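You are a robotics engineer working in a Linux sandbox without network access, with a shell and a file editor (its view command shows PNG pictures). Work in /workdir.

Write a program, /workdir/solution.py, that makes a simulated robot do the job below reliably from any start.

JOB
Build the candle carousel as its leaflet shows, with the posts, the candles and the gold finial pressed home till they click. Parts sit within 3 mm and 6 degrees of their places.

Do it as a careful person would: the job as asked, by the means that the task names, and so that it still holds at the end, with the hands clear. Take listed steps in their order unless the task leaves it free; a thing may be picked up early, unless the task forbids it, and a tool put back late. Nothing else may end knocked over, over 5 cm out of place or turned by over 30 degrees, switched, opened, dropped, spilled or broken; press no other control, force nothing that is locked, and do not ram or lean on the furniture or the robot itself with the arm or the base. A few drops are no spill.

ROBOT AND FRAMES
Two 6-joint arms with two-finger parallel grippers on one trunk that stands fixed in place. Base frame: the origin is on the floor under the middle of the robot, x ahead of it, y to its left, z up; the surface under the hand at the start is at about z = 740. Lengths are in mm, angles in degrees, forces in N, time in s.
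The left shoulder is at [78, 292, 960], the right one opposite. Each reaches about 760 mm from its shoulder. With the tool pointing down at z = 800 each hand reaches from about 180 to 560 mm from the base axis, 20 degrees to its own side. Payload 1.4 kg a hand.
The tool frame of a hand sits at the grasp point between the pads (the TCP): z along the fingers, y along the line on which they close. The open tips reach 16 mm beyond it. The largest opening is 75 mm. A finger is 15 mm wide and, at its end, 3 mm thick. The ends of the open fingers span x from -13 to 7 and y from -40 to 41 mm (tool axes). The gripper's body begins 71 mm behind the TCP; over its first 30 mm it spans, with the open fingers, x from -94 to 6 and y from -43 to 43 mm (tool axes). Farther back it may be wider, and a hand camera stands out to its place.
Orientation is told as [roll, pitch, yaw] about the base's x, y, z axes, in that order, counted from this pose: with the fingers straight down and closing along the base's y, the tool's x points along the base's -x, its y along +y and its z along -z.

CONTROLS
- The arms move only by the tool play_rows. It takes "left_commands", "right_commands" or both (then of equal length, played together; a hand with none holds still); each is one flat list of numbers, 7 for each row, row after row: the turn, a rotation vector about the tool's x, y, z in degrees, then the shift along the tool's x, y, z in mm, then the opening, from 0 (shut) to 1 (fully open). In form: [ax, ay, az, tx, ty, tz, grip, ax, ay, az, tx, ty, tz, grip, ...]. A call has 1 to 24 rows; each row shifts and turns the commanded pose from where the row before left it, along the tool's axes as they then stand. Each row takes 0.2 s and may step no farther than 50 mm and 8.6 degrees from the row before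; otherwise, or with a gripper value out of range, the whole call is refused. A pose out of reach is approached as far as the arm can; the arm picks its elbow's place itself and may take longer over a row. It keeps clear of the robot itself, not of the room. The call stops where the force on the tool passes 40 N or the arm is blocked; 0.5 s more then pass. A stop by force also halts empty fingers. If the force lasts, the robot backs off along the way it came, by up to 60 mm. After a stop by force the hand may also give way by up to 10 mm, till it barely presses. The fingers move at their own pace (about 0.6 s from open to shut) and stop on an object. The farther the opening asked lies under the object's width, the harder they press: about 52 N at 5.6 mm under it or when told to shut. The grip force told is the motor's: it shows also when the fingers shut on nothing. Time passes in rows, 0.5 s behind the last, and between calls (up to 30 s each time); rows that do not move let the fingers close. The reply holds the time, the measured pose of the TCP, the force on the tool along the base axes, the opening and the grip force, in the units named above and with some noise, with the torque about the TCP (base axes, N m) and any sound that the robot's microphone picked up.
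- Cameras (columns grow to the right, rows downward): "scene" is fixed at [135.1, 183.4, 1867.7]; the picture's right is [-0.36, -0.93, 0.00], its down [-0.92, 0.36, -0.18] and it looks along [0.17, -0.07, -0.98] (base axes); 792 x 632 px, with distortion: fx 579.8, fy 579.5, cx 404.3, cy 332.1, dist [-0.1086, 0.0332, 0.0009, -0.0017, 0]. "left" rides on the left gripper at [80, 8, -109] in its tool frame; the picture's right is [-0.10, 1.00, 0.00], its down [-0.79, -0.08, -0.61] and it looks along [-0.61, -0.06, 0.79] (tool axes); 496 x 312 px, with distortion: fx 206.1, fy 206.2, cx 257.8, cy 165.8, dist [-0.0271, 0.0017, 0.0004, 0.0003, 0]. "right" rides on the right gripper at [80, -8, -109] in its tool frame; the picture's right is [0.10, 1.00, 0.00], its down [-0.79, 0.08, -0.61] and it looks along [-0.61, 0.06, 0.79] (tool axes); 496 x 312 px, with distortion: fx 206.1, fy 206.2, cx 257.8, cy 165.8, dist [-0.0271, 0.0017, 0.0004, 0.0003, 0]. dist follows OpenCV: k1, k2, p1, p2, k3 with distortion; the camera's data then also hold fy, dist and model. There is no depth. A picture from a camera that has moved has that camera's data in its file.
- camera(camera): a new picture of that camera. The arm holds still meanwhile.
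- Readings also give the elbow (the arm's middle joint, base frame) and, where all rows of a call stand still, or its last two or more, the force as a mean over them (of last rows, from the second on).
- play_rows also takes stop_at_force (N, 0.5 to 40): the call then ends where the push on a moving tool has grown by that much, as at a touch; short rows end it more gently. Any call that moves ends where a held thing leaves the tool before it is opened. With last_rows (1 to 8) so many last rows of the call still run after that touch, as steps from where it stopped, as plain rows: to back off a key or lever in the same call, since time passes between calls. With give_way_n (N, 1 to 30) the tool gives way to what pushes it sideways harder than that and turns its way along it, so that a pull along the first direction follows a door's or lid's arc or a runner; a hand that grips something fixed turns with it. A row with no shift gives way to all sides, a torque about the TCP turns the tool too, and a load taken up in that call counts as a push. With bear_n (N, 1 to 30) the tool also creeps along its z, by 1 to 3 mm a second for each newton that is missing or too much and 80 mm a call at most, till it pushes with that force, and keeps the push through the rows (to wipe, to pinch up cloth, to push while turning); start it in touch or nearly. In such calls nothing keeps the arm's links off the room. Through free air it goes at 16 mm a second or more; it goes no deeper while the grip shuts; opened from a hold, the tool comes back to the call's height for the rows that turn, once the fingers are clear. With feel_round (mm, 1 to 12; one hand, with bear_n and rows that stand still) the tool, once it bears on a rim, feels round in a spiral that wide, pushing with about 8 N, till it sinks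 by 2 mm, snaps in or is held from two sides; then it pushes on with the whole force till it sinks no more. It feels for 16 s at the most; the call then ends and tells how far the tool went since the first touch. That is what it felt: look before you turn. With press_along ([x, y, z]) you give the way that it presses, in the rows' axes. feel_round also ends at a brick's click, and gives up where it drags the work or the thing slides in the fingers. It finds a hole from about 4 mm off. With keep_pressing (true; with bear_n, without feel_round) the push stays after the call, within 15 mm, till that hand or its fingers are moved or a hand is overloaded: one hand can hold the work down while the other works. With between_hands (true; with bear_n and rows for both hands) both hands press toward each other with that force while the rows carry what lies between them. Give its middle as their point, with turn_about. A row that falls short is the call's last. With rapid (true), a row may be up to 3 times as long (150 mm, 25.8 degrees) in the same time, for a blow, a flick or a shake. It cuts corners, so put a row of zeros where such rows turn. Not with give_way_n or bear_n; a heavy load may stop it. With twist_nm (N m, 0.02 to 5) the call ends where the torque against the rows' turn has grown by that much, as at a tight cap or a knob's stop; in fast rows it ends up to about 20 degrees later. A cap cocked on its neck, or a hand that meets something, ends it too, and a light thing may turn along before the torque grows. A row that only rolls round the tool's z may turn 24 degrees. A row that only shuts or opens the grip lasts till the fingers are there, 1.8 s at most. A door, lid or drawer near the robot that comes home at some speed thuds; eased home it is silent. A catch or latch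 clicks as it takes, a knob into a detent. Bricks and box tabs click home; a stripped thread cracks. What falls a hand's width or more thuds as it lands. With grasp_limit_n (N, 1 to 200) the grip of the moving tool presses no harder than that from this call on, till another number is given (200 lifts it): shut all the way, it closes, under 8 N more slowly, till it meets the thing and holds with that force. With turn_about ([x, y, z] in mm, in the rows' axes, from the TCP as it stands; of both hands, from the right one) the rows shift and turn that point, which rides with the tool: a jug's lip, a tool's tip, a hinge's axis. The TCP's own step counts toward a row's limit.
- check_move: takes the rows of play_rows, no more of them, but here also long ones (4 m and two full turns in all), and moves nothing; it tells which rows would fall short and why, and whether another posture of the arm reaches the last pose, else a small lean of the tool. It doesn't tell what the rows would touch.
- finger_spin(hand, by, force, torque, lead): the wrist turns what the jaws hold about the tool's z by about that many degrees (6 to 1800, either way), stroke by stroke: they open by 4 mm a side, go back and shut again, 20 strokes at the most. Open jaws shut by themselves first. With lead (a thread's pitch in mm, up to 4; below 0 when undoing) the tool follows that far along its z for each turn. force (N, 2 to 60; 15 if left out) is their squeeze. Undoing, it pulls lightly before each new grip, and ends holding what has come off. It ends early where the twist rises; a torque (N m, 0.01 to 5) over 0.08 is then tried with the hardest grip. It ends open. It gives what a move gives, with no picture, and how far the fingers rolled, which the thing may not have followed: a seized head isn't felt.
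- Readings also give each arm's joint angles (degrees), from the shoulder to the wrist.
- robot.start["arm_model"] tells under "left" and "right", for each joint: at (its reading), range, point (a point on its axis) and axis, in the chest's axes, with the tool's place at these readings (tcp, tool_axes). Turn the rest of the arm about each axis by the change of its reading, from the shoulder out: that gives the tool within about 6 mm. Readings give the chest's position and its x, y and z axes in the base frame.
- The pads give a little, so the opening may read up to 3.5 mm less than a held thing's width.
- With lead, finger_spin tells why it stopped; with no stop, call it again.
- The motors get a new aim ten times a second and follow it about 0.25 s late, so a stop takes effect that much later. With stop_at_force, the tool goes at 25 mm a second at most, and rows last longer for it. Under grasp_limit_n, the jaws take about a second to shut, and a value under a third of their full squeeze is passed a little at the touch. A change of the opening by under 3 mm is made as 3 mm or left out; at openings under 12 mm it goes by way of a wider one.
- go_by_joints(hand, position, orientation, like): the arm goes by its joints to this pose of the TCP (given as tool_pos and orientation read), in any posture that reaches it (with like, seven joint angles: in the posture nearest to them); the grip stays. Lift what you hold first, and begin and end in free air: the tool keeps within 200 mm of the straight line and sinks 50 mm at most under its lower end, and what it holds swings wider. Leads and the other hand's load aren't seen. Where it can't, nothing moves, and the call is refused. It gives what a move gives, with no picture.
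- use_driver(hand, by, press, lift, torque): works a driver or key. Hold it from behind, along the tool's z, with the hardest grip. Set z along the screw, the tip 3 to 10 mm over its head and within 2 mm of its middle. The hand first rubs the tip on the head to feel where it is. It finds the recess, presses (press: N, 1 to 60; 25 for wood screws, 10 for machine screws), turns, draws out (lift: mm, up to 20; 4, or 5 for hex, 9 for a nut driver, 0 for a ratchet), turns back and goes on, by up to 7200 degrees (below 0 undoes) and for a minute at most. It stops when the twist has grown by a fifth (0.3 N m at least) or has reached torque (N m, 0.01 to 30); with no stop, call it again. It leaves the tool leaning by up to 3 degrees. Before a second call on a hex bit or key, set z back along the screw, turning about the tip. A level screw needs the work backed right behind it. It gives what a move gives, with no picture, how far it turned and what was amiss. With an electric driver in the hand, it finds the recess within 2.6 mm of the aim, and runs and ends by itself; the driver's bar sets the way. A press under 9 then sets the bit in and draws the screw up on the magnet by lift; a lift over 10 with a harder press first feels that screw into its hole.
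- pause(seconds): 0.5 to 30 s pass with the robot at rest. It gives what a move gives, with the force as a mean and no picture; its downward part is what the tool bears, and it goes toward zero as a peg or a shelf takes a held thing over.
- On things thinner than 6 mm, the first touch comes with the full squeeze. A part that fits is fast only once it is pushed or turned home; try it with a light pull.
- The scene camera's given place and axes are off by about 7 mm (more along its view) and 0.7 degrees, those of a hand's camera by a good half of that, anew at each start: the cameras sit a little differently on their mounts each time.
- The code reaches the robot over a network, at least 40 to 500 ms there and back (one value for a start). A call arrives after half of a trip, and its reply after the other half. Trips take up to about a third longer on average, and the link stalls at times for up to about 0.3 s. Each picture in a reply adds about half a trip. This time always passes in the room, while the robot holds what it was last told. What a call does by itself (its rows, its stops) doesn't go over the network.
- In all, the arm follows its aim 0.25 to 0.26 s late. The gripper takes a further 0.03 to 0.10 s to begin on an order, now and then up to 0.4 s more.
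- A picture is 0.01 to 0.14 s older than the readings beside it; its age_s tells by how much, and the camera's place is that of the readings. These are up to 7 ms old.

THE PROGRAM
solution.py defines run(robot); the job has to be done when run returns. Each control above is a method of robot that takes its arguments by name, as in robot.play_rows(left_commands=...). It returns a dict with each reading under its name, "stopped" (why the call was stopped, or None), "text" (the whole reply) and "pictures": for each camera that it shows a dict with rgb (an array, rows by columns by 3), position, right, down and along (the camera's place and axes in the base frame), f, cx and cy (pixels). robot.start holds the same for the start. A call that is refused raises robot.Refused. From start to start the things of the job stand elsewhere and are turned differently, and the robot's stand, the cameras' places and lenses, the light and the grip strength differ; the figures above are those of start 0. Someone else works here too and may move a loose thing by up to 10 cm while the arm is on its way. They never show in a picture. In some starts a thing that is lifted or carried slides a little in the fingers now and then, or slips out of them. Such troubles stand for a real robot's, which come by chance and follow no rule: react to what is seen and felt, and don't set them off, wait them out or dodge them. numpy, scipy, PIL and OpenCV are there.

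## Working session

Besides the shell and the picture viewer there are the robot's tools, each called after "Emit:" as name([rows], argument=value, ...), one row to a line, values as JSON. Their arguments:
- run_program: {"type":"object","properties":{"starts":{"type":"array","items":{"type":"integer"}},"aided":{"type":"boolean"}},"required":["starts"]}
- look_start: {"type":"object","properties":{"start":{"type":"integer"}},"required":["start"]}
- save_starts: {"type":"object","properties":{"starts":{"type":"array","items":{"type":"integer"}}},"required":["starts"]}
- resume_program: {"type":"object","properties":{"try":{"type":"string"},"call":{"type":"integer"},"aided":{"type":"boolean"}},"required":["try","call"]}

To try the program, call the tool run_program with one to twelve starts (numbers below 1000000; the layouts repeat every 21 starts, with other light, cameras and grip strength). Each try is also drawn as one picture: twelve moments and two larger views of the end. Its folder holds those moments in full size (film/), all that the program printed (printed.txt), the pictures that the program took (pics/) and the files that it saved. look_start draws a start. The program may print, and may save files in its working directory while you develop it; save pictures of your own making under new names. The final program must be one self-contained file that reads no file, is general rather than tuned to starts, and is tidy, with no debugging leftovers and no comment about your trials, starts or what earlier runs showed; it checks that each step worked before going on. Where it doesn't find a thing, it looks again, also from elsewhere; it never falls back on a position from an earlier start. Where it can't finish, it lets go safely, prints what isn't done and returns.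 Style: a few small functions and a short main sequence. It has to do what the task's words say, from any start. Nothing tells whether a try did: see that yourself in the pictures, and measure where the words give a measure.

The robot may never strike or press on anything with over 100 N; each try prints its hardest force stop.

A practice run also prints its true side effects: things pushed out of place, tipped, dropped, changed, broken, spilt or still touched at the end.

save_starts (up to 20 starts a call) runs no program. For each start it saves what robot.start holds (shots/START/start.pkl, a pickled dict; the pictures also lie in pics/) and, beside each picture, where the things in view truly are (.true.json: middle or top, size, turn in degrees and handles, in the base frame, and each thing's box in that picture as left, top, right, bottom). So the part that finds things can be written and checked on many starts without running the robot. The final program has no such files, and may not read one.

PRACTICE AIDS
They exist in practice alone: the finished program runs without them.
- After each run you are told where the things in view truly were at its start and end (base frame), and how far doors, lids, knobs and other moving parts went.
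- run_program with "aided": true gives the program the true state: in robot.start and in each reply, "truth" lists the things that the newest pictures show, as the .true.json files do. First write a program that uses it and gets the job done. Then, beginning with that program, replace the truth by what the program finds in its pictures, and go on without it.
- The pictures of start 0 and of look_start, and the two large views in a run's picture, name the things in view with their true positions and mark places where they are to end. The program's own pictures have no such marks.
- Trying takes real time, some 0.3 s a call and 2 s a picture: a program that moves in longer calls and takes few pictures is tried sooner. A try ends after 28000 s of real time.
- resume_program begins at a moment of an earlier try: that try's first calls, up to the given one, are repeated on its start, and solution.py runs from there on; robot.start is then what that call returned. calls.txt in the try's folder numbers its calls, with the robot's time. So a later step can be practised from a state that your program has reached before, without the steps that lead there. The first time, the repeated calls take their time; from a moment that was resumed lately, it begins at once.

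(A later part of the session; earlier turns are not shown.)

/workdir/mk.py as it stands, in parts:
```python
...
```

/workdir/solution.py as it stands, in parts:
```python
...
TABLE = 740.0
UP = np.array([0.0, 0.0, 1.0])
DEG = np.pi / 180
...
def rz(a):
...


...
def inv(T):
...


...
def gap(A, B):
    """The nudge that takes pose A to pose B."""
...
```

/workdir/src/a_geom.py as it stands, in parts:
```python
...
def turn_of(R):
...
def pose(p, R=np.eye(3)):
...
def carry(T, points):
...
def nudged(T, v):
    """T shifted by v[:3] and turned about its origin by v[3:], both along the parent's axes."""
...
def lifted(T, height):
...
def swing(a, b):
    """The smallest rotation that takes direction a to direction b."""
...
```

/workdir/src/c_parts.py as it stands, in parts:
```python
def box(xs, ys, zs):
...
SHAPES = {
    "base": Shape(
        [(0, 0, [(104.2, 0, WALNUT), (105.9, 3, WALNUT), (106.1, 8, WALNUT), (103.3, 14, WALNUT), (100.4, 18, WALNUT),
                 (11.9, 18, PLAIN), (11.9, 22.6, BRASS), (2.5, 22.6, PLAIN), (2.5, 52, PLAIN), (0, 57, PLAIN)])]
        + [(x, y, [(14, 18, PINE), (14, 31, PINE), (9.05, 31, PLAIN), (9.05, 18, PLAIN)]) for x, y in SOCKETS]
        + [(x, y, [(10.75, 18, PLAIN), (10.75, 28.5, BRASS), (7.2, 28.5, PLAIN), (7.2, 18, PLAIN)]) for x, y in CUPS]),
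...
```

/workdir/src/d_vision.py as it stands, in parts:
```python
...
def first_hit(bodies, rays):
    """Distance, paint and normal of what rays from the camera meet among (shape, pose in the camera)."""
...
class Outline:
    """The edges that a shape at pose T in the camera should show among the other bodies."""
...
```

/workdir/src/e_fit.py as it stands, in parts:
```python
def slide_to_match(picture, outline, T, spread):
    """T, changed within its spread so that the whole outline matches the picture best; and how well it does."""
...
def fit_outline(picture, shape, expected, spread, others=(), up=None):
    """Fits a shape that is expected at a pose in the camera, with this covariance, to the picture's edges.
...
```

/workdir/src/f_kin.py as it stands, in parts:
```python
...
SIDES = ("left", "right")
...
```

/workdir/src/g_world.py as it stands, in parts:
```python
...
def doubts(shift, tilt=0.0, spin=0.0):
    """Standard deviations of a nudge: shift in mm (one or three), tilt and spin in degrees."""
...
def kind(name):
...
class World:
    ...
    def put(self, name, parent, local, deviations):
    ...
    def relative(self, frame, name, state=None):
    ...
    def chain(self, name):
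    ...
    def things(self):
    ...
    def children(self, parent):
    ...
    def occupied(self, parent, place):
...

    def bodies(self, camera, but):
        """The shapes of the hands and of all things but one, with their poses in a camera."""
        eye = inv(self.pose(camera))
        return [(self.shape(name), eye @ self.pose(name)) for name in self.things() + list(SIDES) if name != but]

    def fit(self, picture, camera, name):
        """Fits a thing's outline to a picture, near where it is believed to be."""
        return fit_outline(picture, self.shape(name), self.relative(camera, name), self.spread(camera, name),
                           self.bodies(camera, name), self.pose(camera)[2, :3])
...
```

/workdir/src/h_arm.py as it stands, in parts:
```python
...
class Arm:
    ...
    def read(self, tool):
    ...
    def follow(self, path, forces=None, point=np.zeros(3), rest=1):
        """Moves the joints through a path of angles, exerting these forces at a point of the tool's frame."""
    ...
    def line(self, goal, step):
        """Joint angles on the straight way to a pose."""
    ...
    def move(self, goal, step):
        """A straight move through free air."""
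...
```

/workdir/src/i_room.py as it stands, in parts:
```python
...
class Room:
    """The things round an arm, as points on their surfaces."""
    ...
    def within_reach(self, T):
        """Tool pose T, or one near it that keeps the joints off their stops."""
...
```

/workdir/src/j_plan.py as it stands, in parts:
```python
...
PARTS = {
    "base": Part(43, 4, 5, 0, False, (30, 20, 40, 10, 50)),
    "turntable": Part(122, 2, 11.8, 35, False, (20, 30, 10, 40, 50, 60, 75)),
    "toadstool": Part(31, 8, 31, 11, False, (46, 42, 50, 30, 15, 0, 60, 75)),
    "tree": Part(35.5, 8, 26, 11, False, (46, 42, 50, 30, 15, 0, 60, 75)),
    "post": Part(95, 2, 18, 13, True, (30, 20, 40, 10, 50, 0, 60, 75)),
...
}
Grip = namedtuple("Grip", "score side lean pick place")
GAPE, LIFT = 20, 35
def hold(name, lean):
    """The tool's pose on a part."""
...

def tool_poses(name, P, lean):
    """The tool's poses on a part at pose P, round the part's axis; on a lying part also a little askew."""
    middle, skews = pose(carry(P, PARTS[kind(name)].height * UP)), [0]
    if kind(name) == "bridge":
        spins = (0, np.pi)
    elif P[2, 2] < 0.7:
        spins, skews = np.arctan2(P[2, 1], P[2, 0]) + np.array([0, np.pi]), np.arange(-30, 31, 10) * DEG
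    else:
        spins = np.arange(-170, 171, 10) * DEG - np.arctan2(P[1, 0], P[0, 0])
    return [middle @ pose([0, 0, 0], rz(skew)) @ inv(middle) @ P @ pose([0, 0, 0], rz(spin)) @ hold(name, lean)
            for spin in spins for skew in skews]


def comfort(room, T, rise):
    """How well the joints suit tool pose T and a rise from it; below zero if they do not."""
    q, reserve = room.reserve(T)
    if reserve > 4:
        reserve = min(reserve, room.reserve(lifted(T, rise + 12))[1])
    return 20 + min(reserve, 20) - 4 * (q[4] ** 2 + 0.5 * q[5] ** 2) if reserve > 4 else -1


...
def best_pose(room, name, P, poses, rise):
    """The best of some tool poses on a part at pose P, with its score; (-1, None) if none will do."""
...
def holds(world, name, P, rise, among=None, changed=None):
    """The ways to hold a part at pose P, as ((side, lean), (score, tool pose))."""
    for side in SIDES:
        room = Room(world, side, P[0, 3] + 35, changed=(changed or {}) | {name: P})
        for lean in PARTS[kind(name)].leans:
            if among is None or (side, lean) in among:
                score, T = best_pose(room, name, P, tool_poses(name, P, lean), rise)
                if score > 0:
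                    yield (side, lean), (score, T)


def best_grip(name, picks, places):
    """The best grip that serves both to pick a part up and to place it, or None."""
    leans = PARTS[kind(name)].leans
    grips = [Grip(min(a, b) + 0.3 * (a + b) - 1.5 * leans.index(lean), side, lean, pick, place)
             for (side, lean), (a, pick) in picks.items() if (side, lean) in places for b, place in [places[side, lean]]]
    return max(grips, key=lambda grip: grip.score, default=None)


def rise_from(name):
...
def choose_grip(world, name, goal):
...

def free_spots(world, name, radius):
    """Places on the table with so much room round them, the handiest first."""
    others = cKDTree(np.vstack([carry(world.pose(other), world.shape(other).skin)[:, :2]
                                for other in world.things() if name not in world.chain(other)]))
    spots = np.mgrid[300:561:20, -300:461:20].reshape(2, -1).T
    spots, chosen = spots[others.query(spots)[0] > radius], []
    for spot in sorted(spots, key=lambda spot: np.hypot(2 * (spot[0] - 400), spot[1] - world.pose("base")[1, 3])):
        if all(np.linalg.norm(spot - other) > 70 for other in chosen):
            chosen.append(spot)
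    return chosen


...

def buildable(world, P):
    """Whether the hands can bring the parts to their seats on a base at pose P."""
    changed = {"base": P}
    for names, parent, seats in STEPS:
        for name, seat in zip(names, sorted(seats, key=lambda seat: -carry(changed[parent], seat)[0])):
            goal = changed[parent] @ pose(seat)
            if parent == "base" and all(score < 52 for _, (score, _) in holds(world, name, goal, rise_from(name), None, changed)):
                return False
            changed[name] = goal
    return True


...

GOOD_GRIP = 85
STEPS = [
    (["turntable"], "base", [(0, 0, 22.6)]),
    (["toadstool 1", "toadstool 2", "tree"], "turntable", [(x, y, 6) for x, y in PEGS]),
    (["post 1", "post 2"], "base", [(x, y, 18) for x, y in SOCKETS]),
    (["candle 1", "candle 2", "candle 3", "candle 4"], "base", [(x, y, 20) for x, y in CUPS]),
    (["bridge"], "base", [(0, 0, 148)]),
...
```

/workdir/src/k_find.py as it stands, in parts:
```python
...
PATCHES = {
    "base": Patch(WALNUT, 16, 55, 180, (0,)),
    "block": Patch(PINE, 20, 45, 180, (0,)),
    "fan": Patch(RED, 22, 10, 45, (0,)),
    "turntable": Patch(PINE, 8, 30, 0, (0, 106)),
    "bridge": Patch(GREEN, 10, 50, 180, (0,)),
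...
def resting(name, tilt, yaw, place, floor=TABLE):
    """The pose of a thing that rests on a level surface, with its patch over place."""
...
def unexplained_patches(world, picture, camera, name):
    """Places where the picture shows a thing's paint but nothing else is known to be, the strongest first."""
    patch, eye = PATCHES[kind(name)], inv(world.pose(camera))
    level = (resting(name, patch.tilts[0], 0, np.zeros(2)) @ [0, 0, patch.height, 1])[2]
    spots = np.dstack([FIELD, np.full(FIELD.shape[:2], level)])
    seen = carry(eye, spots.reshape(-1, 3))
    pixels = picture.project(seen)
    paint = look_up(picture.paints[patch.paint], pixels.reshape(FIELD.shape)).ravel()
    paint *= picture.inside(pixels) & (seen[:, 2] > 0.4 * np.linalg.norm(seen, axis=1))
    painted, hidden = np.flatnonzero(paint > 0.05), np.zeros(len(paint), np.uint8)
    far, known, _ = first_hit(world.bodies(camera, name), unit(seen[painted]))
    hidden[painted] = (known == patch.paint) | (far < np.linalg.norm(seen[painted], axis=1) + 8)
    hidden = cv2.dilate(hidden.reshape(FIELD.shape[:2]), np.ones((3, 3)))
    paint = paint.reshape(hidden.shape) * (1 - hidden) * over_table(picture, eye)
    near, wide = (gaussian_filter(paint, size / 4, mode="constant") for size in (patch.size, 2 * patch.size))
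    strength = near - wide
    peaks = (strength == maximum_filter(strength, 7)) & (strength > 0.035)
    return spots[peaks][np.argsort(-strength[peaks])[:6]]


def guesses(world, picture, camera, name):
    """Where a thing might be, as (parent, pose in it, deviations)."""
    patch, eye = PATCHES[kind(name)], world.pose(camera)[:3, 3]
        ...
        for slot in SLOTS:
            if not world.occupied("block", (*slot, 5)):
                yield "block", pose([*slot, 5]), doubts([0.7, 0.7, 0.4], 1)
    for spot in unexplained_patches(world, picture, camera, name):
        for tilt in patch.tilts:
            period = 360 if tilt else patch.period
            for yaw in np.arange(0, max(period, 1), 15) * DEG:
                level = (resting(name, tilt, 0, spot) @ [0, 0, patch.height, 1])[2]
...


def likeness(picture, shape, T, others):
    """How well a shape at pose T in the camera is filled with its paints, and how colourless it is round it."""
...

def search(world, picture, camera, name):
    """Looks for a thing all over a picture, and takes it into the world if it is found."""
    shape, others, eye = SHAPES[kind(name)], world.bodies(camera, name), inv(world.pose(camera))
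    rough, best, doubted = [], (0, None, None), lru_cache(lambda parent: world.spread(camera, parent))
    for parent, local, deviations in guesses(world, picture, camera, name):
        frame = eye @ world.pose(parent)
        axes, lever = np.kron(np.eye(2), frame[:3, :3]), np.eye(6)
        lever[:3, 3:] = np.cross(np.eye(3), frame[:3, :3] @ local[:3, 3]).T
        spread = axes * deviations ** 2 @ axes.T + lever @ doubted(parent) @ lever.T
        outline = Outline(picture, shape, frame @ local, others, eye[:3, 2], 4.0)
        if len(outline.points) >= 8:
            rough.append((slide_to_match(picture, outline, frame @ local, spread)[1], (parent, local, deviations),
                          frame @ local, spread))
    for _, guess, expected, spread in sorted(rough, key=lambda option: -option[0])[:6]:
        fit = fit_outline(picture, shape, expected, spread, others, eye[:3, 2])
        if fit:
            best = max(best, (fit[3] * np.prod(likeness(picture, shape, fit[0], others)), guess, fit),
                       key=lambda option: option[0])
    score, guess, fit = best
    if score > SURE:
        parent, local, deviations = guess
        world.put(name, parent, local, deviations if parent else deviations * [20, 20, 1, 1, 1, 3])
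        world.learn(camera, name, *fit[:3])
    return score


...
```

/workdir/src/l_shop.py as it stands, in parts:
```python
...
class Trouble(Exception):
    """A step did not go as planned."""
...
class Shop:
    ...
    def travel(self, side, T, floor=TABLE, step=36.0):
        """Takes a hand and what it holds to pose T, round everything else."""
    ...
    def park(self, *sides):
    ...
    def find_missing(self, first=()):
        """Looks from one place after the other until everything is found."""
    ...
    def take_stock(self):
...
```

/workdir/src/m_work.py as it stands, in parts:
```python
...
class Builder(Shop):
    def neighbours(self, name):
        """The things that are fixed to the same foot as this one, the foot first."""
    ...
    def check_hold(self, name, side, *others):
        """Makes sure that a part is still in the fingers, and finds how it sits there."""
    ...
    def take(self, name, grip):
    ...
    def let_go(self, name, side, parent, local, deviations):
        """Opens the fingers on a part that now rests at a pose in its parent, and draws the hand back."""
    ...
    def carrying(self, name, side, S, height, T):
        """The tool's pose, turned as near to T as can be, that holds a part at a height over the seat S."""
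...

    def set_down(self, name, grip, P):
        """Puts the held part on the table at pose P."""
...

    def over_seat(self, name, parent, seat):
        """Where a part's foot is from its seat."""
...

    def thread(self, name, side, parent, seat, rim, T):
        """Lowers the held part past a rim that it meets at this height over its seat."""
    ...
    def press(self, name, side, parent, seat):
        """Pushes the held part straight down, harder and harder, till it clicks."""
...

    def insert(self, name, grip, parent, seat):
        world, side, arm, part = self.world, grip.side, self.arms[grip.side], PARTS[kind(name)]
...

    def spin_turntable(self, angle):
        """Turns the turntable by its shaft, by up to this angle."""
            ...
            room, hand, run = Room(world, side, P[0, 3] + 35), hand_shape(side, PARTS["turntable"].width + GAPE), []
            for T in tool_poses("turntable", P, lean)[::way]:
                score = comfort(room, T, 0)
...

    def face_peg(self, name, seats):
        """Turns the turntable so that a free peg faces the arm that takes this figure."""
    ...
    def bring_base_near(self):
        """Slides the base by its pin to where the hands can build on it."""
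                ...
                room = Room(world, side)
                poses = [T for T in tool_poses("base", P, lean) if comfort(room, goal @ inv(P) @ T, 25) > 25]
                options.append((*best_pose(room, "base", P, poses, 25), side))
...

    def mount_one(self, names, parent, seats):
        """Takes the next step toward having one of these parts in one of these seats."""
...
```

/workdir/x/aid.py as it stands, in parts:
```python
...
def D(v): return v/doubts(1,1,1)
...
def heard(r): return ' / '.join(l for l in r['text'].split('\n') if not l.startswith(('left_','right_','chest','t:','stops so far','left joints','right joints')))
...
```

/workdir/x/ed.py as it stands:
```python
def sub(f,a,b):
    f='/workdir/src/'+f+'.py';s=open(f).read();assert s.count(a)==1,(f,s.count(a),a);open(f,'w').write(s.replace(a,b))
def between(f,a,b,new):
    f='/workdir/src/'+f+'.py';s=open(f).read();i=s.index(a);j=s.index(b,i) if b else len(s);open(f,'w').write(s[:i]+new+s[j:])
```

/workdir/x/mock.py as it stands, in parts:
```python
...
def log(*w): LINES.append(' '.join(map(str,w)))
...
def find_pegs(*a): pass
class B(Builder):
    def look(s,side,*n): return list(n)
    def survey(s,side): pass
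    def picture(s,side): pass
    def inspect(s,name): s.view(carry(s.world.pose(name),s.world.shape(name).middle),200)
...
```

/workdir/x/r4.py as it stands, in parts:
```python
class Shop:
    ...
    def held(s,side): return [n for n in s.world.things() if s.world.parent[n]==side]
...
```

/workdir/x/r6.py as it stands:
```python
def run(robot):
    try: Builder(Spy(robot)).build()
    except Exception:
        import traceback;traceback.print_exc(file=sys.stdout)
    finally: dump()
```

```bash
cd /workdir && python3 - <<'E'
exec(open('x/ed.py').read())
between('j_plan','def tool_poses(','def comfort(','''def tool_poses(name, P, H, skews=(0,)):
    """The tool's poses on a part at pose P, with the hold H turned round the part's axis.

    A lying part can also be taken askew; the fingers then turn it."""
    middle = pose(carry(P, PARTS[kind(name)].height * UP))
    if kind(name) == "bridge":
        spins, skews = np.array([0, np.pi]), (0,)
    elif P[2, 2] < 0.7:
        spins = np.arctan2(P[2, 1], P[2, 0]) + np.arctan2(H[0, 1], H[1, 1]) + np.array([0, np.pi])
    else:
        spins, skews = np.arange(-170, 171, 10) * DEG - np.arctan2(P[1, 0], P[0, 0]) + np.arctan2(H[0, 1], H[1, 1]), (0,)
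    return [middle @ pose([0, 0, 0], rz(skew * DEG)) @ inv(middle) @ P @ pose([0, 0, 0], rz(spin)) @ H
            for spin in spins for skew in skews]


def off_table(T):
    """Tool pose T, raised where the fingertips would touch the table."""
    return lifted(T, max(0, TABLE + 2 - carry(T, box((-4, 5.5), (-15, 15), (15,)))[:, 2].min()))


''')
sub('j_plan','''                score, T = best_pose(room, name, P, tool_poses(name, P, lean), rise)
''','''                poses = [off_table(T) for T in tool_poses(name, P, hold(name, lean), range(-30, 31, 10))]
                score, T = best_pose(room, name, P, poses, rise)
''')
sub('j_plan','def best_grip(','''def placing(world, name, P, rise):
    """The best tool pose that puts a held part at pose P, with its score."""
    side = world.parent[name]
    room = Room(world, side, P[0, 3] + 35, changed={name: P})
    return best_pose(room, name, P, tool_poses(name, P, world.relative(name, side)), rise)


def best_grip(''')
sub('j_plan','Grip = namedtuple("Grip", "score side lean pick place")','Grip = namedtuple("Grip", "score side lean pick")')
sub('j_plan','''side, lean, pick, place)
             for (side, lean), (a, pick) in picks.items() if (side, lean) in places for b, place in [places[side, lean]]]''','''side, lean, pick)
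             for (side, lean), (a, pick) in picks.items() if (side, lean) in places for b in places[side, lean][:1]]''')
between('j_plan','def free_spots(','def buildable(','''def free_poses(world, name):
    """Poses in which a part can rest on the table with room round it, the handiest first."""
    others = cKDTree(np.vstack([carry(world.pose(other), world.shape(other).skin)[:, :2]
                                for other in world.things() if name not in world.chain(other)]))
    spots, chosen, patch = np.mgrid[300:561:20, -300:461:20].reshape(2, -1).T, [], PATCHES[kind(name)]
    for spot in sorted(spots[others.query(spots)[0] > min(SHAPES[kind(name)].radius, 60) + 40],
                       key=lambda spot: np.hypot(2 * (spot[0] - 400), spot[1] - world.pose("base")[1, 3])):
        if all(np.linalg.norm(spot - other) > 70 for other in chosen) and len(chosen) < 8:
            chosen.append(spot)
            for tilt in sorted({0, *patch.tilts}):
                for yaw in range(0, 360 if tilt else patch.period or 1, 45):
                    yield resting(name, tilt, yaw * DEG, spot)


def choose_relay(world, name, goal):
    """A grip and a pose on the table that lead to a better grip for the goal, or None."""
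    picks, places = dict(holds(world, name, world.pose(name), LIFT)), dict(holds(world, name, goal, rise_from(name)))
    best = 0, None
    for P in free_poses(world, name) if picks and places else ():
        there = dict(holds(world, name, P, LIFT, picks | places))
        first, second = best_grip(name, picks, there), best_grip(name, there, places)
        if first and second and min(first.score, second.score) > best[0]:
            best = min(first.score, second.score), (first, P)
        if best[0] > GOOD_GRIP + 10:
            break
    return best[1]


''')
s=open('src/m_work.py').read()
s=s.replace('tool_poses("turntable", P, lean)','tool_poses("turntable", P, hold("turntable", lean))').replace('tool_poses("base", P, lean)','tool_poses("base", P, hold("base", lean))')
open('src/m_work.py','w').write(s)
between('m_work','    def set_down(','    def over_seat(','''    def set_down(self, name, poses):
        """Puts the held part on the table, in the first of these poses that the hand can give it."""
        side = self.world.parent[name]
        arm = self.arms[side]
        for P in poses:
            T = placing(self.world, name, P, 25)[1]
            if T is not None:
                break
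        else:
            raise Trouble(f"there is no place for the {name}")
        self.travel(side, lifted(T, 25))
        self.check_hold(name, side)
        arm.follow(arm.line(lifted(self.carrying(name, side, P, 0, T), -3), 4))
        here = self.world.pose(name)
        rest = pose(np.r_[here[:2, 3], P[2, 3]], swing(here[:3, 2], P[:3, 2]) @ here[:3, :3])
        self.let_go(name, side, None, rest, doubts([4, 4, 0.4], 0.2 if P[2, 2] > 0.7 else 2, 5))
        self.look(side, name)

''')
between('m_work','    def insert(','    def spin_turntable(','''    def insert(self, name, parent, seats):
        """Brings the held part into one of some seats."""
        world, side, part = self.world, self.world.parent[name], PARTS[kind(name)]
        arm = self.arms[side]
        _, T, seat = max(((*placing(world, name, world.pose(parent) @ pose(seat), rise_from(name)), seat) for seat in seats),
                         key=lambda option: option[0])
        if T is None:
            raise Trouble(f"the {name} cannot reach its seat as it is held")
        arm.clicked = False
        self.travel(side, lifted(T, part.travel + 22))
        if "base" not in self.check_hold(name, side, *self.neighbours(parent), parent):
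            raise Trouble("the base is not where it was")
        for rim in (part.travel, 16) if name == "bridge" else (part.travel,):
            self.thread(name, side, parent, seat, rim, T)
        r = arm.follow(arm.line(self.carrying(name, side, world.pose(parent) @ pose(seat), -3, T), 4))
        log('    down', self.over_seat(name, parent, seat), r[side + '_contact_force'], heard(r))
        if part.clicks:
            self.press(name, side, parent, seat)
            arm.follow([arm.motors + arm.slack])
        R = world.relative(parent, name)[:3, :3]
        self.let_go(name, side, parent, pose(seat, swing(R[:, 2], UP) @ R), doubts([0.7, 0.7, 3], 1.5, 0.5 if name == 'bridge' else 6))
        seen = self.look(side, *self.neighbours(name), name)
        off = gap(world.anchor[name], world.relative(parent, name))
        log('   seated', name, D(off), 'clicked', arm.clicked, name in seen)
        world.put(name, parent, nudged(world.anchor[name], np.r_[0, 0, 0, 0, 0, off[5]]), doubts(0.3, 0.4, 0.3 if name == 'bridge' else 4))
        self.mounted.append(name)
        if name == "turntable":
            log('pegs', find_pegs(world, self.picture(side), side + " camera"))
            self.look(side, "base", name)

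''')
between('m_work','    def mount_one(',None,'''    def held(self):
        return next((name for name in self.world.things() if self.world.parent[name] in SIDES), None)

    def fetch(self, names, parent, seats):
        """Takes one of these parts so that it can go into one of these seats, or does what that needs first."""
        world = self.world
        self.survey("scene")
        self.find_missing()
        names = [name for name in names if name in world.parent]
        if not names or parent not in world.parent:
            raise Trouble("a part cannot be found")
        for name in names:
            if world.pose(name)[2, 2] < 0.7:
                self.inspect(name)
        on_pegs = kind(names[0]) in FIGURES
        options = [(grip, name) for name in names[:1 if on_pegs else None] for seat in seats
                   for grip in [choose_grip(world, name, world.pose(parent) @ pose(seat))] if grip]
        grip, name = max(options, key=lambda option: option[0].score, default=(None, names[0]))
        log(name, grip and '%.0f %s %d' % grip[:3], 't', max(a.reply['t'] for a in self.arms.values()))
        if on_pegs and (not grip or grip.score < GOOD_GRIP) and self.spins < 3:
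            self.spins += 1
            return self.face_peg(name, seats)
        if grip:
            self.spins = 0
            return self.take(name, grip)
        relay = choose_relay(world, name, world.pose(parent) @ pose(seats[0]))
        if not relay:
            raise Trouble(f"no hand can take the {name} to its seat")
        log('relay', relay[0][:3], relay[1][:3, 3], relay[1][:3, 2])
        self.take(name, relay[0])
        self.set_down(name, [relay[1], *free_poses(world, name)])

    spins = 0

    def free_seats(self, parent, seats):
        """The seats that may be filled next: any peg, else the farthest one."""
        free = sorted((np.array(seat, float) for seat in seats if not self.world.occupied(parent, seat)),
                      key=lambda seat: -carry(self.world.pose(parent), seat)[0])
        return free if parent == "turntable" else free[:1]

    def recover(self, troubles):
        """Draws the hands back and looks round; after repeated trouble puts the held part aside."""
        world, name = self.world, self.held()
        for side, arm in self.arms.items():
            if side not in self.parked:
                if not world.children(side):
                    arm.grip(max(arm.opening, arm.width + GAPE))
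                room = Room(world, side, arm.pose()[0, 3] + 35)
                arm.move(room.within_reach(lifted(arm.pose(), 45)), 12)
                self.survey(side)
        self.survey("scene")
        if name and troubles % 2 == 0:
            self.check_hold(name, world.parent[name])
            self.set_down(name, free_poses(world, name))

    def build(self):
        self.take_stock()
        self.bring_base_near()
        for names, parent, seats in STEPS:
            troubles, shaken = 0, False
            while todo := [name for name in names if name not in self.mounted]:
                try:
                    if shaken:
                        shaken = False
                        self.recover(troubles)
                    if self.held():
                        self.insert(self.held(), parent, self.free_seats(parent, seats))
                    else:
                        self.fetch(todo, parent, self.free_seats(parent, seats))
                except Trouble as trouble:
                    log('TROUBLE', trouble)
                    troubles, shaken = troubles + 1, True
                    if troubles > 4:
                        return
        self.park(*SIDES)
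''')
sub('j_plan','GOOD_GRIP = 85','GOOD_GRIP = 85\nFIGURES = ("toadstool", "tree")')
sub('m_work','arm.grip(max(arm.opening, arm.width + GAPE))','arm.grip(min(75, max(arm.opening, arm.width + GAPE)))')
# moved things carry their children along in the search
sub('g_world','''        return [(self.shape(name), eye @ self.pose(name)) for name in self.things() + list(SIDES) if name != but]
''','''        return [(self.shape(name), eye @ self.pose(name)) for name in self.things() + list(SIDES) if name != but]

    def riders(self, name):
        return [other for other in self.things() if name in self.chain(other)[1:]]
''')
sub('k_find','''    for spot in unexplained_patches(world, picture, camera, name):
        for tilt in patch.tilts:
            period = 360 if tilt else patch.period
            for yaw in np.arange(0, max(period, 1), 15) * DEG:''','''    former = turn_of(world.pose(name)[:3, :3])[2] if world.riders(name) else 0
    for spot in unexplained_patches(world, picture, camera, name):
        for tilt in patch.tilts:
            period = 360 if tilt else patch.period
            for yaw in former + (np.arange(0, max(period, 1), 15) - period / 2) * DEG:''')
between('k_find','def search(','    score, guess, fit = best','''def search(world, picture, camera, name):
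    """Looks for a thing all over a picture, and takes it into the world if it is found."""
    shape, eye = SHAPES[kind(name)], inv(world.pose(camera))
    rough, best, doubted = [], (0, None, None), lru_cache(lambda parent: world.spread(camera, parent))
    riders = [(world.shape(rider), world.relative(name, rider)) for rider in world.riders(name)]
    fixed = world.bodies(camera, name, *world.riders(name))
    for parent, local, deviations in guesses(world, picture, camera, name):
        frame = eye @ world.pose(parent)
        axes, lever = np.kron(np.eye(2), frame[:3, :3]), np.eye(6)
        lever[:3, 3:] = np.cross(np.eye(3), frame[:3, :3] @ local[:3, 3]).T
        spread = axes * deviations ** 2 @ axes.T + lever @ doubted(parent) @ lever.T
        others = fixed + [(rider, frame @ local @ T) for rider, T in riders]
        outline = Outline(picture, shape, frame @ local, others, eye[:3, 2], 4.0)
        if len(outline.points) >= 8:
            rough.append((slide_to_match(picture, outline, frame @ local, spread)[1], (parent, local, deviations),
                          frame @ local, spread, others))
    for _, guess, expected, spread, others in sorted(rough, key=lambda option: -option[0])[:6]:
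        fit = fit_outline(picture, shape, expected, spread, others, eye[:3, 2])
        if fit:
            others = fixed + [(rider, fit[0] @ T) for rider, T in riders]
            best = max(best, (fit[3] * np.prod(likeness(picture, shape, fit[0], others)), guess, fit),
                       key=lambda option: option[0])
''')
sub('k_find','first_hit(world.bodies(camera, name), unit','first_hit(world.bodies(camera, name, *world.riders(name)), unit')
sub('g_world','''    def bodies(self, camera, but):
        """The shapes of the hands and of all things but one, with their poses in a camera."""''','''    def bodies(self, camera, *but):
        """The shapes of the hands and of all things but some, with their poses in a camera."""''')
sub('g_world','if name != but]','if name not in but]')
E
(python3 x/mock.py 0 3 4 7 > /tmp/a.txt &  python3 x/mock.py 8 10 15 17 > /tmp/b.txt; wait); cat /tmp/a.txt /tmp/b.txt | cut -c1-420
```

```text
0 18s cpu 513s sim 13 
3 21s cpu 548s sim 13 spin -151.71233062911827 r 16
4 19s cpu 578s sim 13 spin 155.18920992135435 l 16
7 24s cpu 603s sim 13 move base [  0. -20.   0.   0.   0.   0.]|move base [-20.   0.   0.   0.   0.   0.]|spin -135.95513827755903 l 15|relay (np.float64(99.796184089897), 'l', 115) [366.08 -80.   749.15] [0.99 0.   0.1 ]
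8 16s cpu 497s sim 13 
10 19s cpu 529s sim 13 spin 123.93141383012878 l 13
15 20s cpu 561s sim 13 move base [ 0.  0.  0.  0.  0. 22.]|spin -179.36498298115083 l 15
17 19s cpu 557s sim 13 move base [  0.   0.   0.   0.   0. -22.]|spin -131.23962064423154 r 12|relay (np.float64(106.90189092056356), 'r', 25) [380.   0. 740.] [0. 0. 1.]
```

```bash
cd /workdir && python3 mk.py x/r6.py
```

```text
(no output)
```

Emit:
run_program(starts=[40,42,45,57])

```text
start 40: the program ran to its end; ended at 245 s after 126 calls; force stops 0; side effects: carousel fir is still touched; picture: runs/015_start40/film.png
truly, at the start (base frame, mm): carousel base middle [453.0, 197.0, 768.0], turned -88.0 degrees; carousel turntable middle [490.0, 395.0, 829.0], turned 31.0 degrees; wooden fir tree middle [297.0, 225.0, 771.0], turned 42.0 degrees; wooden toadstool middle [384.0, 403.0, 763.0], turned 178.0 degrees; wooden toadstool middle [332.0, 467.0, 763.0], turned -172.0 degrees; green bridge middle [225.0, 70.0, 747.0], turned 81.0 degrees; carousel fan wheel middle [380.0, -181.0, 752.0], turned 167.0 degrees; turned post middle [584.0, -51.0, 818.0], turned -95.0 degrees; turned post middle [580.0, -111.0, 818.0], turned -95.0 degrees; red carousel candle middle [529.0, 14.0, 778.0], turned -95.0 degrees; red carousel candle middle [525.0, -46.0, 778.0], turned -95.0 degrees; red carousel candle middle [520.0, -106.0, 778.0], turned -95.0 degrees; red carousel candle middle [589.0, 9.0, 778.0], turned -95.0 degrees; gold finial middle [226.0, 534.0, 751.0], turned 1.0 degrees; carousel leaflet middle [718.0, 298.0, 873.0], turned -89.0 degrees; drilled storage block middle [555.0, -49.0, 751.0], turned -95.0 degrees
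truly, at the end (base frame, mm): carousel base middle [453.0, 197.0, 768.0], turned -88.0 degrees; carousel turntable middle [452.0, 197.0, 855.0], turned -12.0 degrees; wooden fir tree middle [443.0, 163.0, 881.0], turned 13.0 degrees; wooden toadstool middle [428.0, 219.0, 797.0], turned 139.0 degrees; wooden toadstool middle [466.0, 223.0, 788.0], turned 63.0 degrees; green bridge middle [225.0, 70.0, 747.0], turned 81.0 degrees; carousel fan wheel middle [380.0, -181.0, 752.0], turned 167.0 degrees; turned post middle [584.0, -51.0, 818.0], turned -95.0 degrees; turned post middle [580.0, -111.0, 818.0], turned -95.0 degrees; red carousel candle middle [529.0, 14.0, 778.0], turned -95.0 degrees; red carousel candle middle [525.0, -46.0, 778.0], turned -95.0 degrees; red carousel candle middle [520.0, -106.0, 778.0], turned -95.0 degrees; red carousel candle middle [589.0, 9.0, 778.0], turned -95.0 degrees; gold finial middle [226.0, 534.0, 751.0], turned 1.0 degrees; drilled storage block middle [555.0, -49.0, 751.0], turned -95.0 degrees; carousel leaflet middle [718.0, 298.0, 873.0], turned -89.0 degrees

start 42: the program ran to its end; ended at 1062 s after 548 calls; force stops 0; side effects: carousel finial is still touched; picture: runs/015_start42/film.png
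truly, at the start (base frame, mm): carousel base middle [457.0, 194.0, 768.0], turned -178.0 degrees; carousel turntable middle [489.0, 493.0, 829.0], turned 116.0 degrees; wooden fir tree middle [321.0, 339.0, 771.0], turned 141.0 degrees; wooden toadstool middle [285.0, 429.0, 763.0], turned 177.0 degrees; wooden toadstool middle [362.0, 598.0, 763.0], turned 77.0 degrees; green bridge middle [224.0, 244.0, 747.0], turned -84.0 degrees; carousel fan wheel middle [348.0, -160.0, 752.0], turned -65.0 degrees; turned post middle [565.0, -36.0, 818.0], turned -86.0 degrees; turned post middle [570.0, -96.0, 818.0], turned -86.0 degrees; red carousel candle middle [501.0, 19.0, 778.0], turned -86.0 degrees; red carousel candle middle [505.0, -41.0, 778.0], turned -86.0 degrees; red carousel candle middle [510.0, -101.0, 778.0], turned -86.0 degrees; red carousel candle middle [560.0, 24.0, 778.0], turned -86.0 degrees; gold finial middle [302.0, 144.0, 751.0], turned -91.0 degrees; drilled storage block middle [535.0, -39.0, 751.0], turned -86.0 degrees
truly, at the end (base frame, mm): carousel base middle [457.0, 190.0, 768.0], turned -176.0 degrees; carousel turntable middle [457.0, 190.0, 855.0], turned 97.0 degrees; wooden fir tree middle [490.0, 194.0, 805.0], turned -176.0 degrees; wooden toadstool middle [351.0, 128.0, 762.0], turned -80.0 degrees; wooden toadstool middle [437.0, 216.0, 797.0], turned 40.0 degrees; green bridge middle [458.0, 190.0, 897.0], turned 4.0 degrees; carousel fan wheel middle [457.0, 190.0, 923.0], turned -53.0 degrees; turned post middle [535.0, 195.0, 833.0], turned -96.0 degrees; turned post middle [379.0, 185.0, 833.0], turned -55.0 degrees; red carousel candle middle [519.0, 131.0, 793.0], turned -56.0 degrees; red carousel candle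 middle [395.0, 248.0, 793.0], turned -67.0 degrees; red carousel candle middle [463.0, 48.0, 747.0], turned -77.0 degrees; red carousel candle middle [511.0, 255.0, 793.0], turned -56.0 degrees; gold finial middle [459.0, 190.0, 984.0], turned 132.0 degrees; drilled storage block middle [530.0, -38.0, 751.0], turned -86.0 degrees; carousel leaflet middle [763.0, 155.0, 873.0], turned -86.0 degrees

start 45: the program ran to its end; ended at 307 s after 139 calls; force stops 0; side effects: carousel fir is still touched; picture: runs/015_start45/film.png
truly, at the start (base frame, mm): carousel base middle [451.0, -2.0, 768.0], turned -87.0 degrees; carousel turntable middle [463.0, 260.0, 829.0], turned -101.0 degrees; wooden fir tree middle [464.0, 156.0, 771.0], turned 149.0 degrees; wooden toadstool middle [265.0, 329.0, 763.0], turned 45.0 degrees; wooden toadstool middle [360.0, 243.0, 763.0], turned -159.0 degrees; green bridge middle [279.0, 70.0, 747.0], turned 70.0 degrees; carousel fan wheel middle [367.0, -321.0, 752.0], turned -177.0 degrees; turned post middle [577.0, -229.0, 818.0], turned -93.0 degrees; turned post middle [573.0, -289.0, 818.0], turned -93.0 degrees; red carousel candle middle [520.0, -166.0, 778.0], turned -93.0 degrees; red carousel candle middle [517.0, -226.0, 778.0], turned -93.0 degrees; red carousel candle middle [513.0, -285.0, 778.0], turned -93.0 degrees; red carousel candle middle [580.0, -169.0, 778.0], turned -93.0 degrees; gold finial middle [232.0, 249.0, 751.0], turned -168.0 degrees
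truly, at the end (base frame, mm): carousel base middle [451.0, -2.0, 768.0], turned -87.0 degrees; carousel turntable middle [451.0, -2.0, 855.0], turned -9.0 degrees; wooden fir tree middle [428.0, 19.0, 885.0], turned 139.0 degrees; wooden toadstool middle [482.0, 10.0, 797.0], turned 155.0 degrees; wooden toadstool middle [446.0, -34.0, 797.0], turned -29.0 degrees; green bridge middle [279.0, 70.0, 747.0], turned 70.0 degrees; carousel fan wheel middle [367.0, -321.0, 752.0], turned -177.0 degrees; turned post middle [577.0, -229.0, 818.0], turned -93.0 degrees; turned post middle [573.0, -289.0, 818.0], turned -93.0 degrees; red carousel candle middle [520.0, -166.0, 778.0], turned -93.0 degrees; red carousel candle middle [517.0, -226.0, 778.0], turned -93.0 degrees; red carousel candle middle [513.0, -285.0, 778.0], turned -93.0 degrees; red carousel candle middle [580.0, -169.0, 778.0], turned -93.0 degrees; gold finial middle [232.0, 249.0, 751.0], turned -168.0 degrees; drilled storage block middle [547.0, -227.0, 751.0], turned -93.0 degrees; carousel leaflet middle [754.0, 11.0, 873.0], turned -89.0 degrees

start 57: the program ran to its end; ended at 320 s after 146 calls; force stops 0; side effects: carousel fir is still touched; picture: runs/015_start57/film.png
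truly, at the start (base frame, mm): carousel base middle [530.0, 78.0, 768.0], turned -101.0 degrees; carousel turntable middle [475.0, 316.0, 829.0], turned 86.0 degrees; wooden fir tree middle [301.0, 323.0, 771.0], turned 51.0 degrees; wooden toadstool middle [472.0, 466.0, 763.0], turned 161.0 degrees; wooden toadstool middle [336.0, 249.0, 763.0], turned -119.0 degrees; green bridge middle [318.0, 99.0, 747.0], turned 77.0 degrees; carousel fan wheel middle [364.0, -225.0, 752.0], turned -40.0 degrees; turned post middle [598.0, -190.0, 818.0], turned -106.0 degrees; turned post middle [580.0, -247.0, 818.0], turned -106.0 degrees; red carousel candle middle [557.0, -115.0, 778.0], turned -106.0 degrees; red carousel candle middle [540.0, -173.0, 778.0], turned -106.0 degrees; red carousel candle middle [523.0, -230.0, 778.0], turned -106.0 degrees; red carousel candle middle [615.0, -132.0, 778.0], turned -106.0 degrees; gold finial middle [390.0, 299.0, 751.0], turned 95.0 degrees; drilled storage block middle [569.0, -181.0, 751.0], turned -106.0 degrees
truly, at the end (base frame, mm): carousel base middle [509.0, 37.0, 768.0], turned -93.0 degrees; carousel turntable middle [509.0, 37.0, 855.0], turned 64.0 degrees; wooden fir tree middle [302.0, 323.0, 804.0], turned 53.0 degrees; wooden toadstool middle [507.0, 70.0, 797.0], turned 81.0 degrees; wooden toadstool middle [471.0, 8.0, 797.0], turned -152.0 degrees; green bridge middle [318.0, 99.0, 747.0], turned 77.0 degrees; carousel fan wheel middle [364.0, -225.0, 752.0], turned -40.0 degrees; turned post middle [598.0, -190.0, 818.0], turned -106.0 degrees; turned post middle [580.0, -247.0, 818.0], turned -106.0 degrees; red carousel candle middle [557.0, -115.0, 778.0], turned -106.0 degrees; red carousel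 candle middle [540.0, -173.0, 778.0], turned -106.0 degrees; red carousel candle middle [523.0, -230.0, 778.0], turned -106.0 degrees; red carousel candle middle [615.0, -132.0, 778.0], turned -106.0 degrees; gold finial middle [390.0, 299.0, 751.0], turned 95.0 degrees
```

```bash
cd /workdir; cut -c1-210 runs/015_start40/log.txt | sed 's/  */ /g' | head -120
```

```text
 survey scene 0 NEW base 0.65, NEW block 0.65, NEW fan 0.76, NEW turntable 0.52, NEW bridge 0.96, NEW toadstool 1 0.73, NEW toadstool 2 0.65, NEW tree 0.63, NEW finial 0.88, NEW post 1 0.76, NEW post 2 0.32, 
 travel left 1 err [0.92 0.46 1.58] t 20.1 
 travel right 1 err [-1.06 1.14 1.28] t 25.2 
 survey scene 1 base 0.86, block 0.84, fan 0.85, turntable 0.54, bridge 0.99, toadstool 1 0.88, toadstool 2 0.81, tree 1.00, finial 0.94, post 1 0.85, NEW post 2 0.32, NEW candle 1 0.02, NEW candle 2 0.02, NE
 travel left 1 err [-0.46 -0.33 2.19] t 35.2 
 survey left 2 base 0.85, block 0.90, fan 0.73, turntable 0.57, bridge 1.00, toadstool 1 0.72, tree 0.84, NEW post 2 0.56, NEW candle 1 0.59, NEW candle 2 0.55, NEW candle 3 0.00, NEW candle 4 0.00
 travel left 1 err [ 2.07 1.64 -4.19] t 44.7 
 travel right 1 err [-1.59 0.63 -3.59] t 52.0 
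 survey right 3 base 0.81, block 0.93, fan 0.79, turntable 0.56, bridge 1.00, post 1 0.00, post 2 0.79, candle 2 0.83, RE post 1 0.74, NEW candle 3 0.74, NEW candle 4 0.00
 travel right 1 err [1.49 0.27 2.05] t 56.3 
 survey right 4 base 0.82, block 0.94, fan 0.99, turntable 0.56, bridge 1.00, toadstool 1 0.53, toadstool 2 0.50, tree 0.83, post 1 0.73, post 2 0.82, candle 1 0.79, candle 2 0.85, candle 3 0.78, NEW candle 4
 survey scene 5 base 0.84, block 0.91, fan 0.87, turntable 0.54, bridge 0.99, toadstool 1 0.88, toadstool 2 0.84, tree 1.00, finial 0.94, post 1 0.53, post 2 0.60, candle 1 0.50, candle 2 0.50, candle 3 0.47,
turntable 110 left 20 t 56.3
 travel right 1 err [-2.11 0.03 -3.17] t 66.9 
 travel left 1 err [-2.05 -0.6 -6.1 ] t 72.4 
 look 6 turntable 0.01 d=0.0
TROUBLE the turntable is not where it was
 survey left 7 base 0.94, turntable 0.01, RE turntable 0.49
 survey scene 8 base 0.87, block 0.95, fan 0.86, turntable 0.22, bridge 0.99, toadstool 1 0.31, toadstool 2 0.00, tree 0.93, finial 0.94, post 1 0.58, post 2 0.62, candle 1 0.50, candle 2 0.50, candle 3 0.47,
 survey scene 9 base 0.88, block 0.93, fan 0.85, turntable 0.22, bridge 0.99, toadstool 1 0.31, toadstool 2 0.00, tree 0.93, finial 0.97, post 1 0.57, post 2 0.62, candle 1 0.50, candle 2 0.50, candle 3 0.47,
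turntable 110 left 20 t 76.6
 travel left 1 err [ 0.92 0.45 -0.1 ] t 87.7 
 look 10 turntable 0.69 d=2.1
 travel left 1 err [0.56 1.56 2.25] t 90.9 
 look 11 turntable 0.68 d=1.1
 grasp err [ 1.42 -1.89 1.46]
 width 11.0 50.0 
 look 12 turntable 0.61 d=0.7
 in hand [ 0.7 0.93 -0.55 -0.5 0.15 0.19] 
 travel left 2 err [ 0.7 -0.77 -1.77] t 98.8 
 look 13 base 0.78 d=3.5, turntable 0.54 d=0.3
 hover off [-0.16 2.85 41. ] tilt [ 0.37 -0.03] F [3.2, -1.5, -0.1] t 101.0 
 look 14 base 0.79 d=0.7, turntable 0.51 d=0.2
 near off [ 0.31 0.17 37.37] tilt [-0.01 -0.08] F [0.5, -0.3, -0.6] t 103.2 
 enter off [-0.92 0.29 27.98] tilt [0.11 0.24] F [0.0, -0.3, 0.9] t 105.4 
 down [-0.16 -0.73 1.05] [0.2, 0.2, 4.4] 
 look 15 base 0.79 d=0.8, turntable 0.67 d=1.3
 seated turntable [-0.2 0.06 1.27 0.19 -0.08 -0.01] clicked False True
pegs [ 0.03 0.01 0. -0.02 -0.03 -0.03 -0.03 -0.02 -0.01 -0.01 -0.01 -0.01 -0.01 -0.01 0.04 0.07 0.12 0.16 0.25 0.29 0.43 0.22 0. -0.01 0.1 0.14 0.06 -0.
 -0.04 -0.05 -0.04 -0.05 -0.03 -0. 0.02 0.03 0.03 0.01 0. 0.01]
 look 16 base 0.82 d=0.1, turntable 0.70 d=0.5
 survey scene 17 base 0.47, block 0.91, fan 0.86, turntable 0.32, bridge 0.99, toadstool 1 0.88, toadstool 2 0.81, tree 0.54, finial 0.97, post 1 0.58, post 2 0.60, candle 1 0.56, candle 2 0.50, candle 3 0.47
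toadstool 1 110 left 46 t 113.9
 travel left 2 err [ 2.98 -1.24 2.38] t 124.2 
 look 18 toadstool 1 0.78 d=2.0
 travel left 1 err [-0.87 1.86 -1.69] t 129.5 
 look 19 toadstool 1 0.60 d=2.0
 grasp err [-1.86 -0.82 -2.71]
 grasp err [-2.13 -0.26 -0.59]
 width 29.5 50.1 
 look 20 toadstool 1 0.33 d=0.0
 look 21 toadstool 1 0.32 d=0.0
TROUBLE the toadstool 1 sits badly in the fingers
 survey left 22 base 0.72, turntable 0.94, toadstool 1 0.33, toadstool 2 0.89
 survey scene 23 base 0.88, block 0.91, fan 0.87, turntable 0.60, bridge 0.99, toadstool 2 0.85, tree 0.89, finial 0.91, post 1 0.64, post 2 0.60, candle 1 0.50, candle 2 0.50, candle 3 0.47, candle 4 0.73
 travel left 1 err [-1.4 0.47 -1.96] t 143.3 
 look 24 base 0.65 d=2.5, turntable 0.78 d=1.6, toadstool 1 0.81 d=1.6
 hover off [-1.81 -0.64 14.28] tilt [ 0.41 -0.17] F [0.0, 0.3, 1.2] t 145.6 
 look 25 base 0.62 d=1.7, turntable 0.85 d=0.5, toadstool 1 0.86 d=0.4
 near off [-1.16 0.71 10.45] tilt [ 0.19 -0.18] F [0.0, -1.0, 1.4] t 148.0 
 enter off [0.84 0.88 5.56] tilt [-0.23 0.05] F [0.9, -0.4, 2.7] t 150.4 
 down [ 1.25 -0.25 -1.19] [0.5, 0.4, 1.8] 
 look 26 base 0.68 d=1.4, turntable 0.78 d=0.2, toadstool 1 0.86 d=1.1
 seated toadstool 1 [ 0.7 0.14 0.46 0.27 0.51 -0.02] clicked False True
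 survey scene 27 base 0.90, block 0.92, fan 0.86, turntable 0.72, bridge 0.99, toadstool 2 0.85, finial 0.91, post 1 0.62, post 2 0.60, candle 1 0.50, candle 2 0.50, candle 3 0.53, candle 4 0.73
toadstool 2 103 left 0 t 158.6
 travel left 2 err [-1.04 0.96 -0.28] t 167.5 
 look 28 toadstool 2 0.74 d=2.5
 travel left 1 err [-0.59 -0.3 -1.65] t 170.8 
 look 29 toadstool 2 0.78 d=0.8
 grasp err [-0.75 0.29 -0.83]
 width 29.5 49.9 
 look 30 toadstool 2 0.56 d=0.6
 in hand [-0.52 -0.24 0.2 -0.08 -0.03 -0. ] 
 travel left 2 err [0.16 0.77 2.6 ] t 179.8 
 look 31 base 0.83 d=1.1, turntable 0.63 d=1.1, toadstool 2 0.79 d=0.4
 hover off [ 1.24 1.64 20.08] tilt [-0.43 -0.14] F [0.0, -0.7, 0.7] t 181.9 
 look 32 base 0.80 d=1.4, turntable 0.65 d=0.7, toadstool 2 0.78 d=0.1
 near off [-1.8 1.52 11.56] tilt [-0.02 -0.21] F [0.8, 0.0, 1.2] t 184.6 
 enter off [0.14 1.94 6.94] tilt [-0.32 -0.11] F [-1.3, 0.1, 1.9] t 186.5 
 down [0.52 0.33 5.23] [-1.5, -0.5, 3.6] 
 look 33 base 0.82 d=0.9, turntable 0.62 d=1.2, toadstool 2 0.00 d=0.0
 seated toadstool 2 [-0. -0. -0. 0. 0. 0.] clicked False False
 survey scene 34 base 0.47, block 0.93, fan 0.86, turntable 0.36, bridge 0.99, toadstool 1 0.00, toadstool 2 0.00, tree 0.43, finial 0.94, post 1 0.60, post 2 0.58, candle 1 0.56, candle 2 0.50, candle 3 0.67
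tree 106 right 46 t 192.8
 travel left 2 err [-0.36 1.14 0.91] t 204.1 
 travel right 1 err [-0.47 0.08 3.44] t 214.1 
 look 35 tree 0.87 d=3.4
 travel right 1 err [-2.19 -0.49 0.56] t 218.6 
 look 36 tree 0.73 d=3.0
 grasp err [-3.29 -2.64 0.23]
 grasp err [-1.3 -0.32 0.22]
 width 24.6 50.1 
 look 37 tree 0.65 d=0.6
 in hand [ 0.28 0.08 -1.12 0.05 1.79 -0.06] 
 travel right 1 err [-0.31 0.21 -0.41] t 225.9 
 look 38 base 0.84 d=2.1, turntable 0.82 d=0.2, tree 0.46 d=0.2
 hover off [-1.24 0.09 17.94] tilt [0.34 0.23] F [0.5, 0.8, 1.0] t 228.0 
 look 39 base 0.81 d=0.6, turntable 0.82 d=0.1, tree 0.35 d=0.0
 look 40 tree 0.36 d=0.0
TROUBLE the tree sits badly in the fingers
 survey right 41 base 0.87, turntable 0.80, toadstool 1 0.62, toadstool 2 0.00, tree 0.40, candle 4 1.00
 survey scene 42 base 0.90, block 0.89, fan 0.25, turntable 0.42, bridge 0.99, toadstool 1 0.85, toadstool 2 0.00, finial 0.94, post 1 0.64, post 2 0.66, candle 1 0.50, candle 2 0.50, candle 3 0.53, candle 4 
 look 43 tree 0.41 d=0.0
 look 44 tree 0.42 d=0.0
TROUBLE the tree sits badly in the fingers
 survey right 45 base 0.86, turntable 0.76, toadstool 1 0.67, toadstool 2 0.00, tree 0.42
 survey scene 46 base 0.91, block 0.77, fan 0.15, turntable 0.47, bridge 0.99, toadstool 1 0.81, toadstool 2 0.00, finial 0.91, post 1 0.60, post 2 0.64, candle 1 0.50, candle 2 0.50, candle 3 0.47, candle 4 
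 travel right 1 err [-0.77 0.02 1.79] t 239.4 
 look 47 base 0.87 d=0.7, turntable 0.81 d=0.0, tree 0.34 d=0.0
 look 48 tree 0.35 d=0.0
TROUBLE the tree sits badly in the fingers
 survey right 49 base 0.89, turntable 0.78, toadstool 1 0.64, toadstool 2 0.04, tree 0.39
 survey scene 50 base 0.88, block 0.89, fan 0.22, turntable 0.42, bridge 0.99, toadstool 1 0.92, toadstool 2 0.00, finial 0.94, post 1 0.58, post 2 0.60, candle 1 0.50, candle 2 0.50, candle 3 0.47, candle 4 
 look 51 tree 0.38 d=0.0
 look 52 tree 0.37 d=0.0
TROUBLE the tree sits badly in the fingers
```

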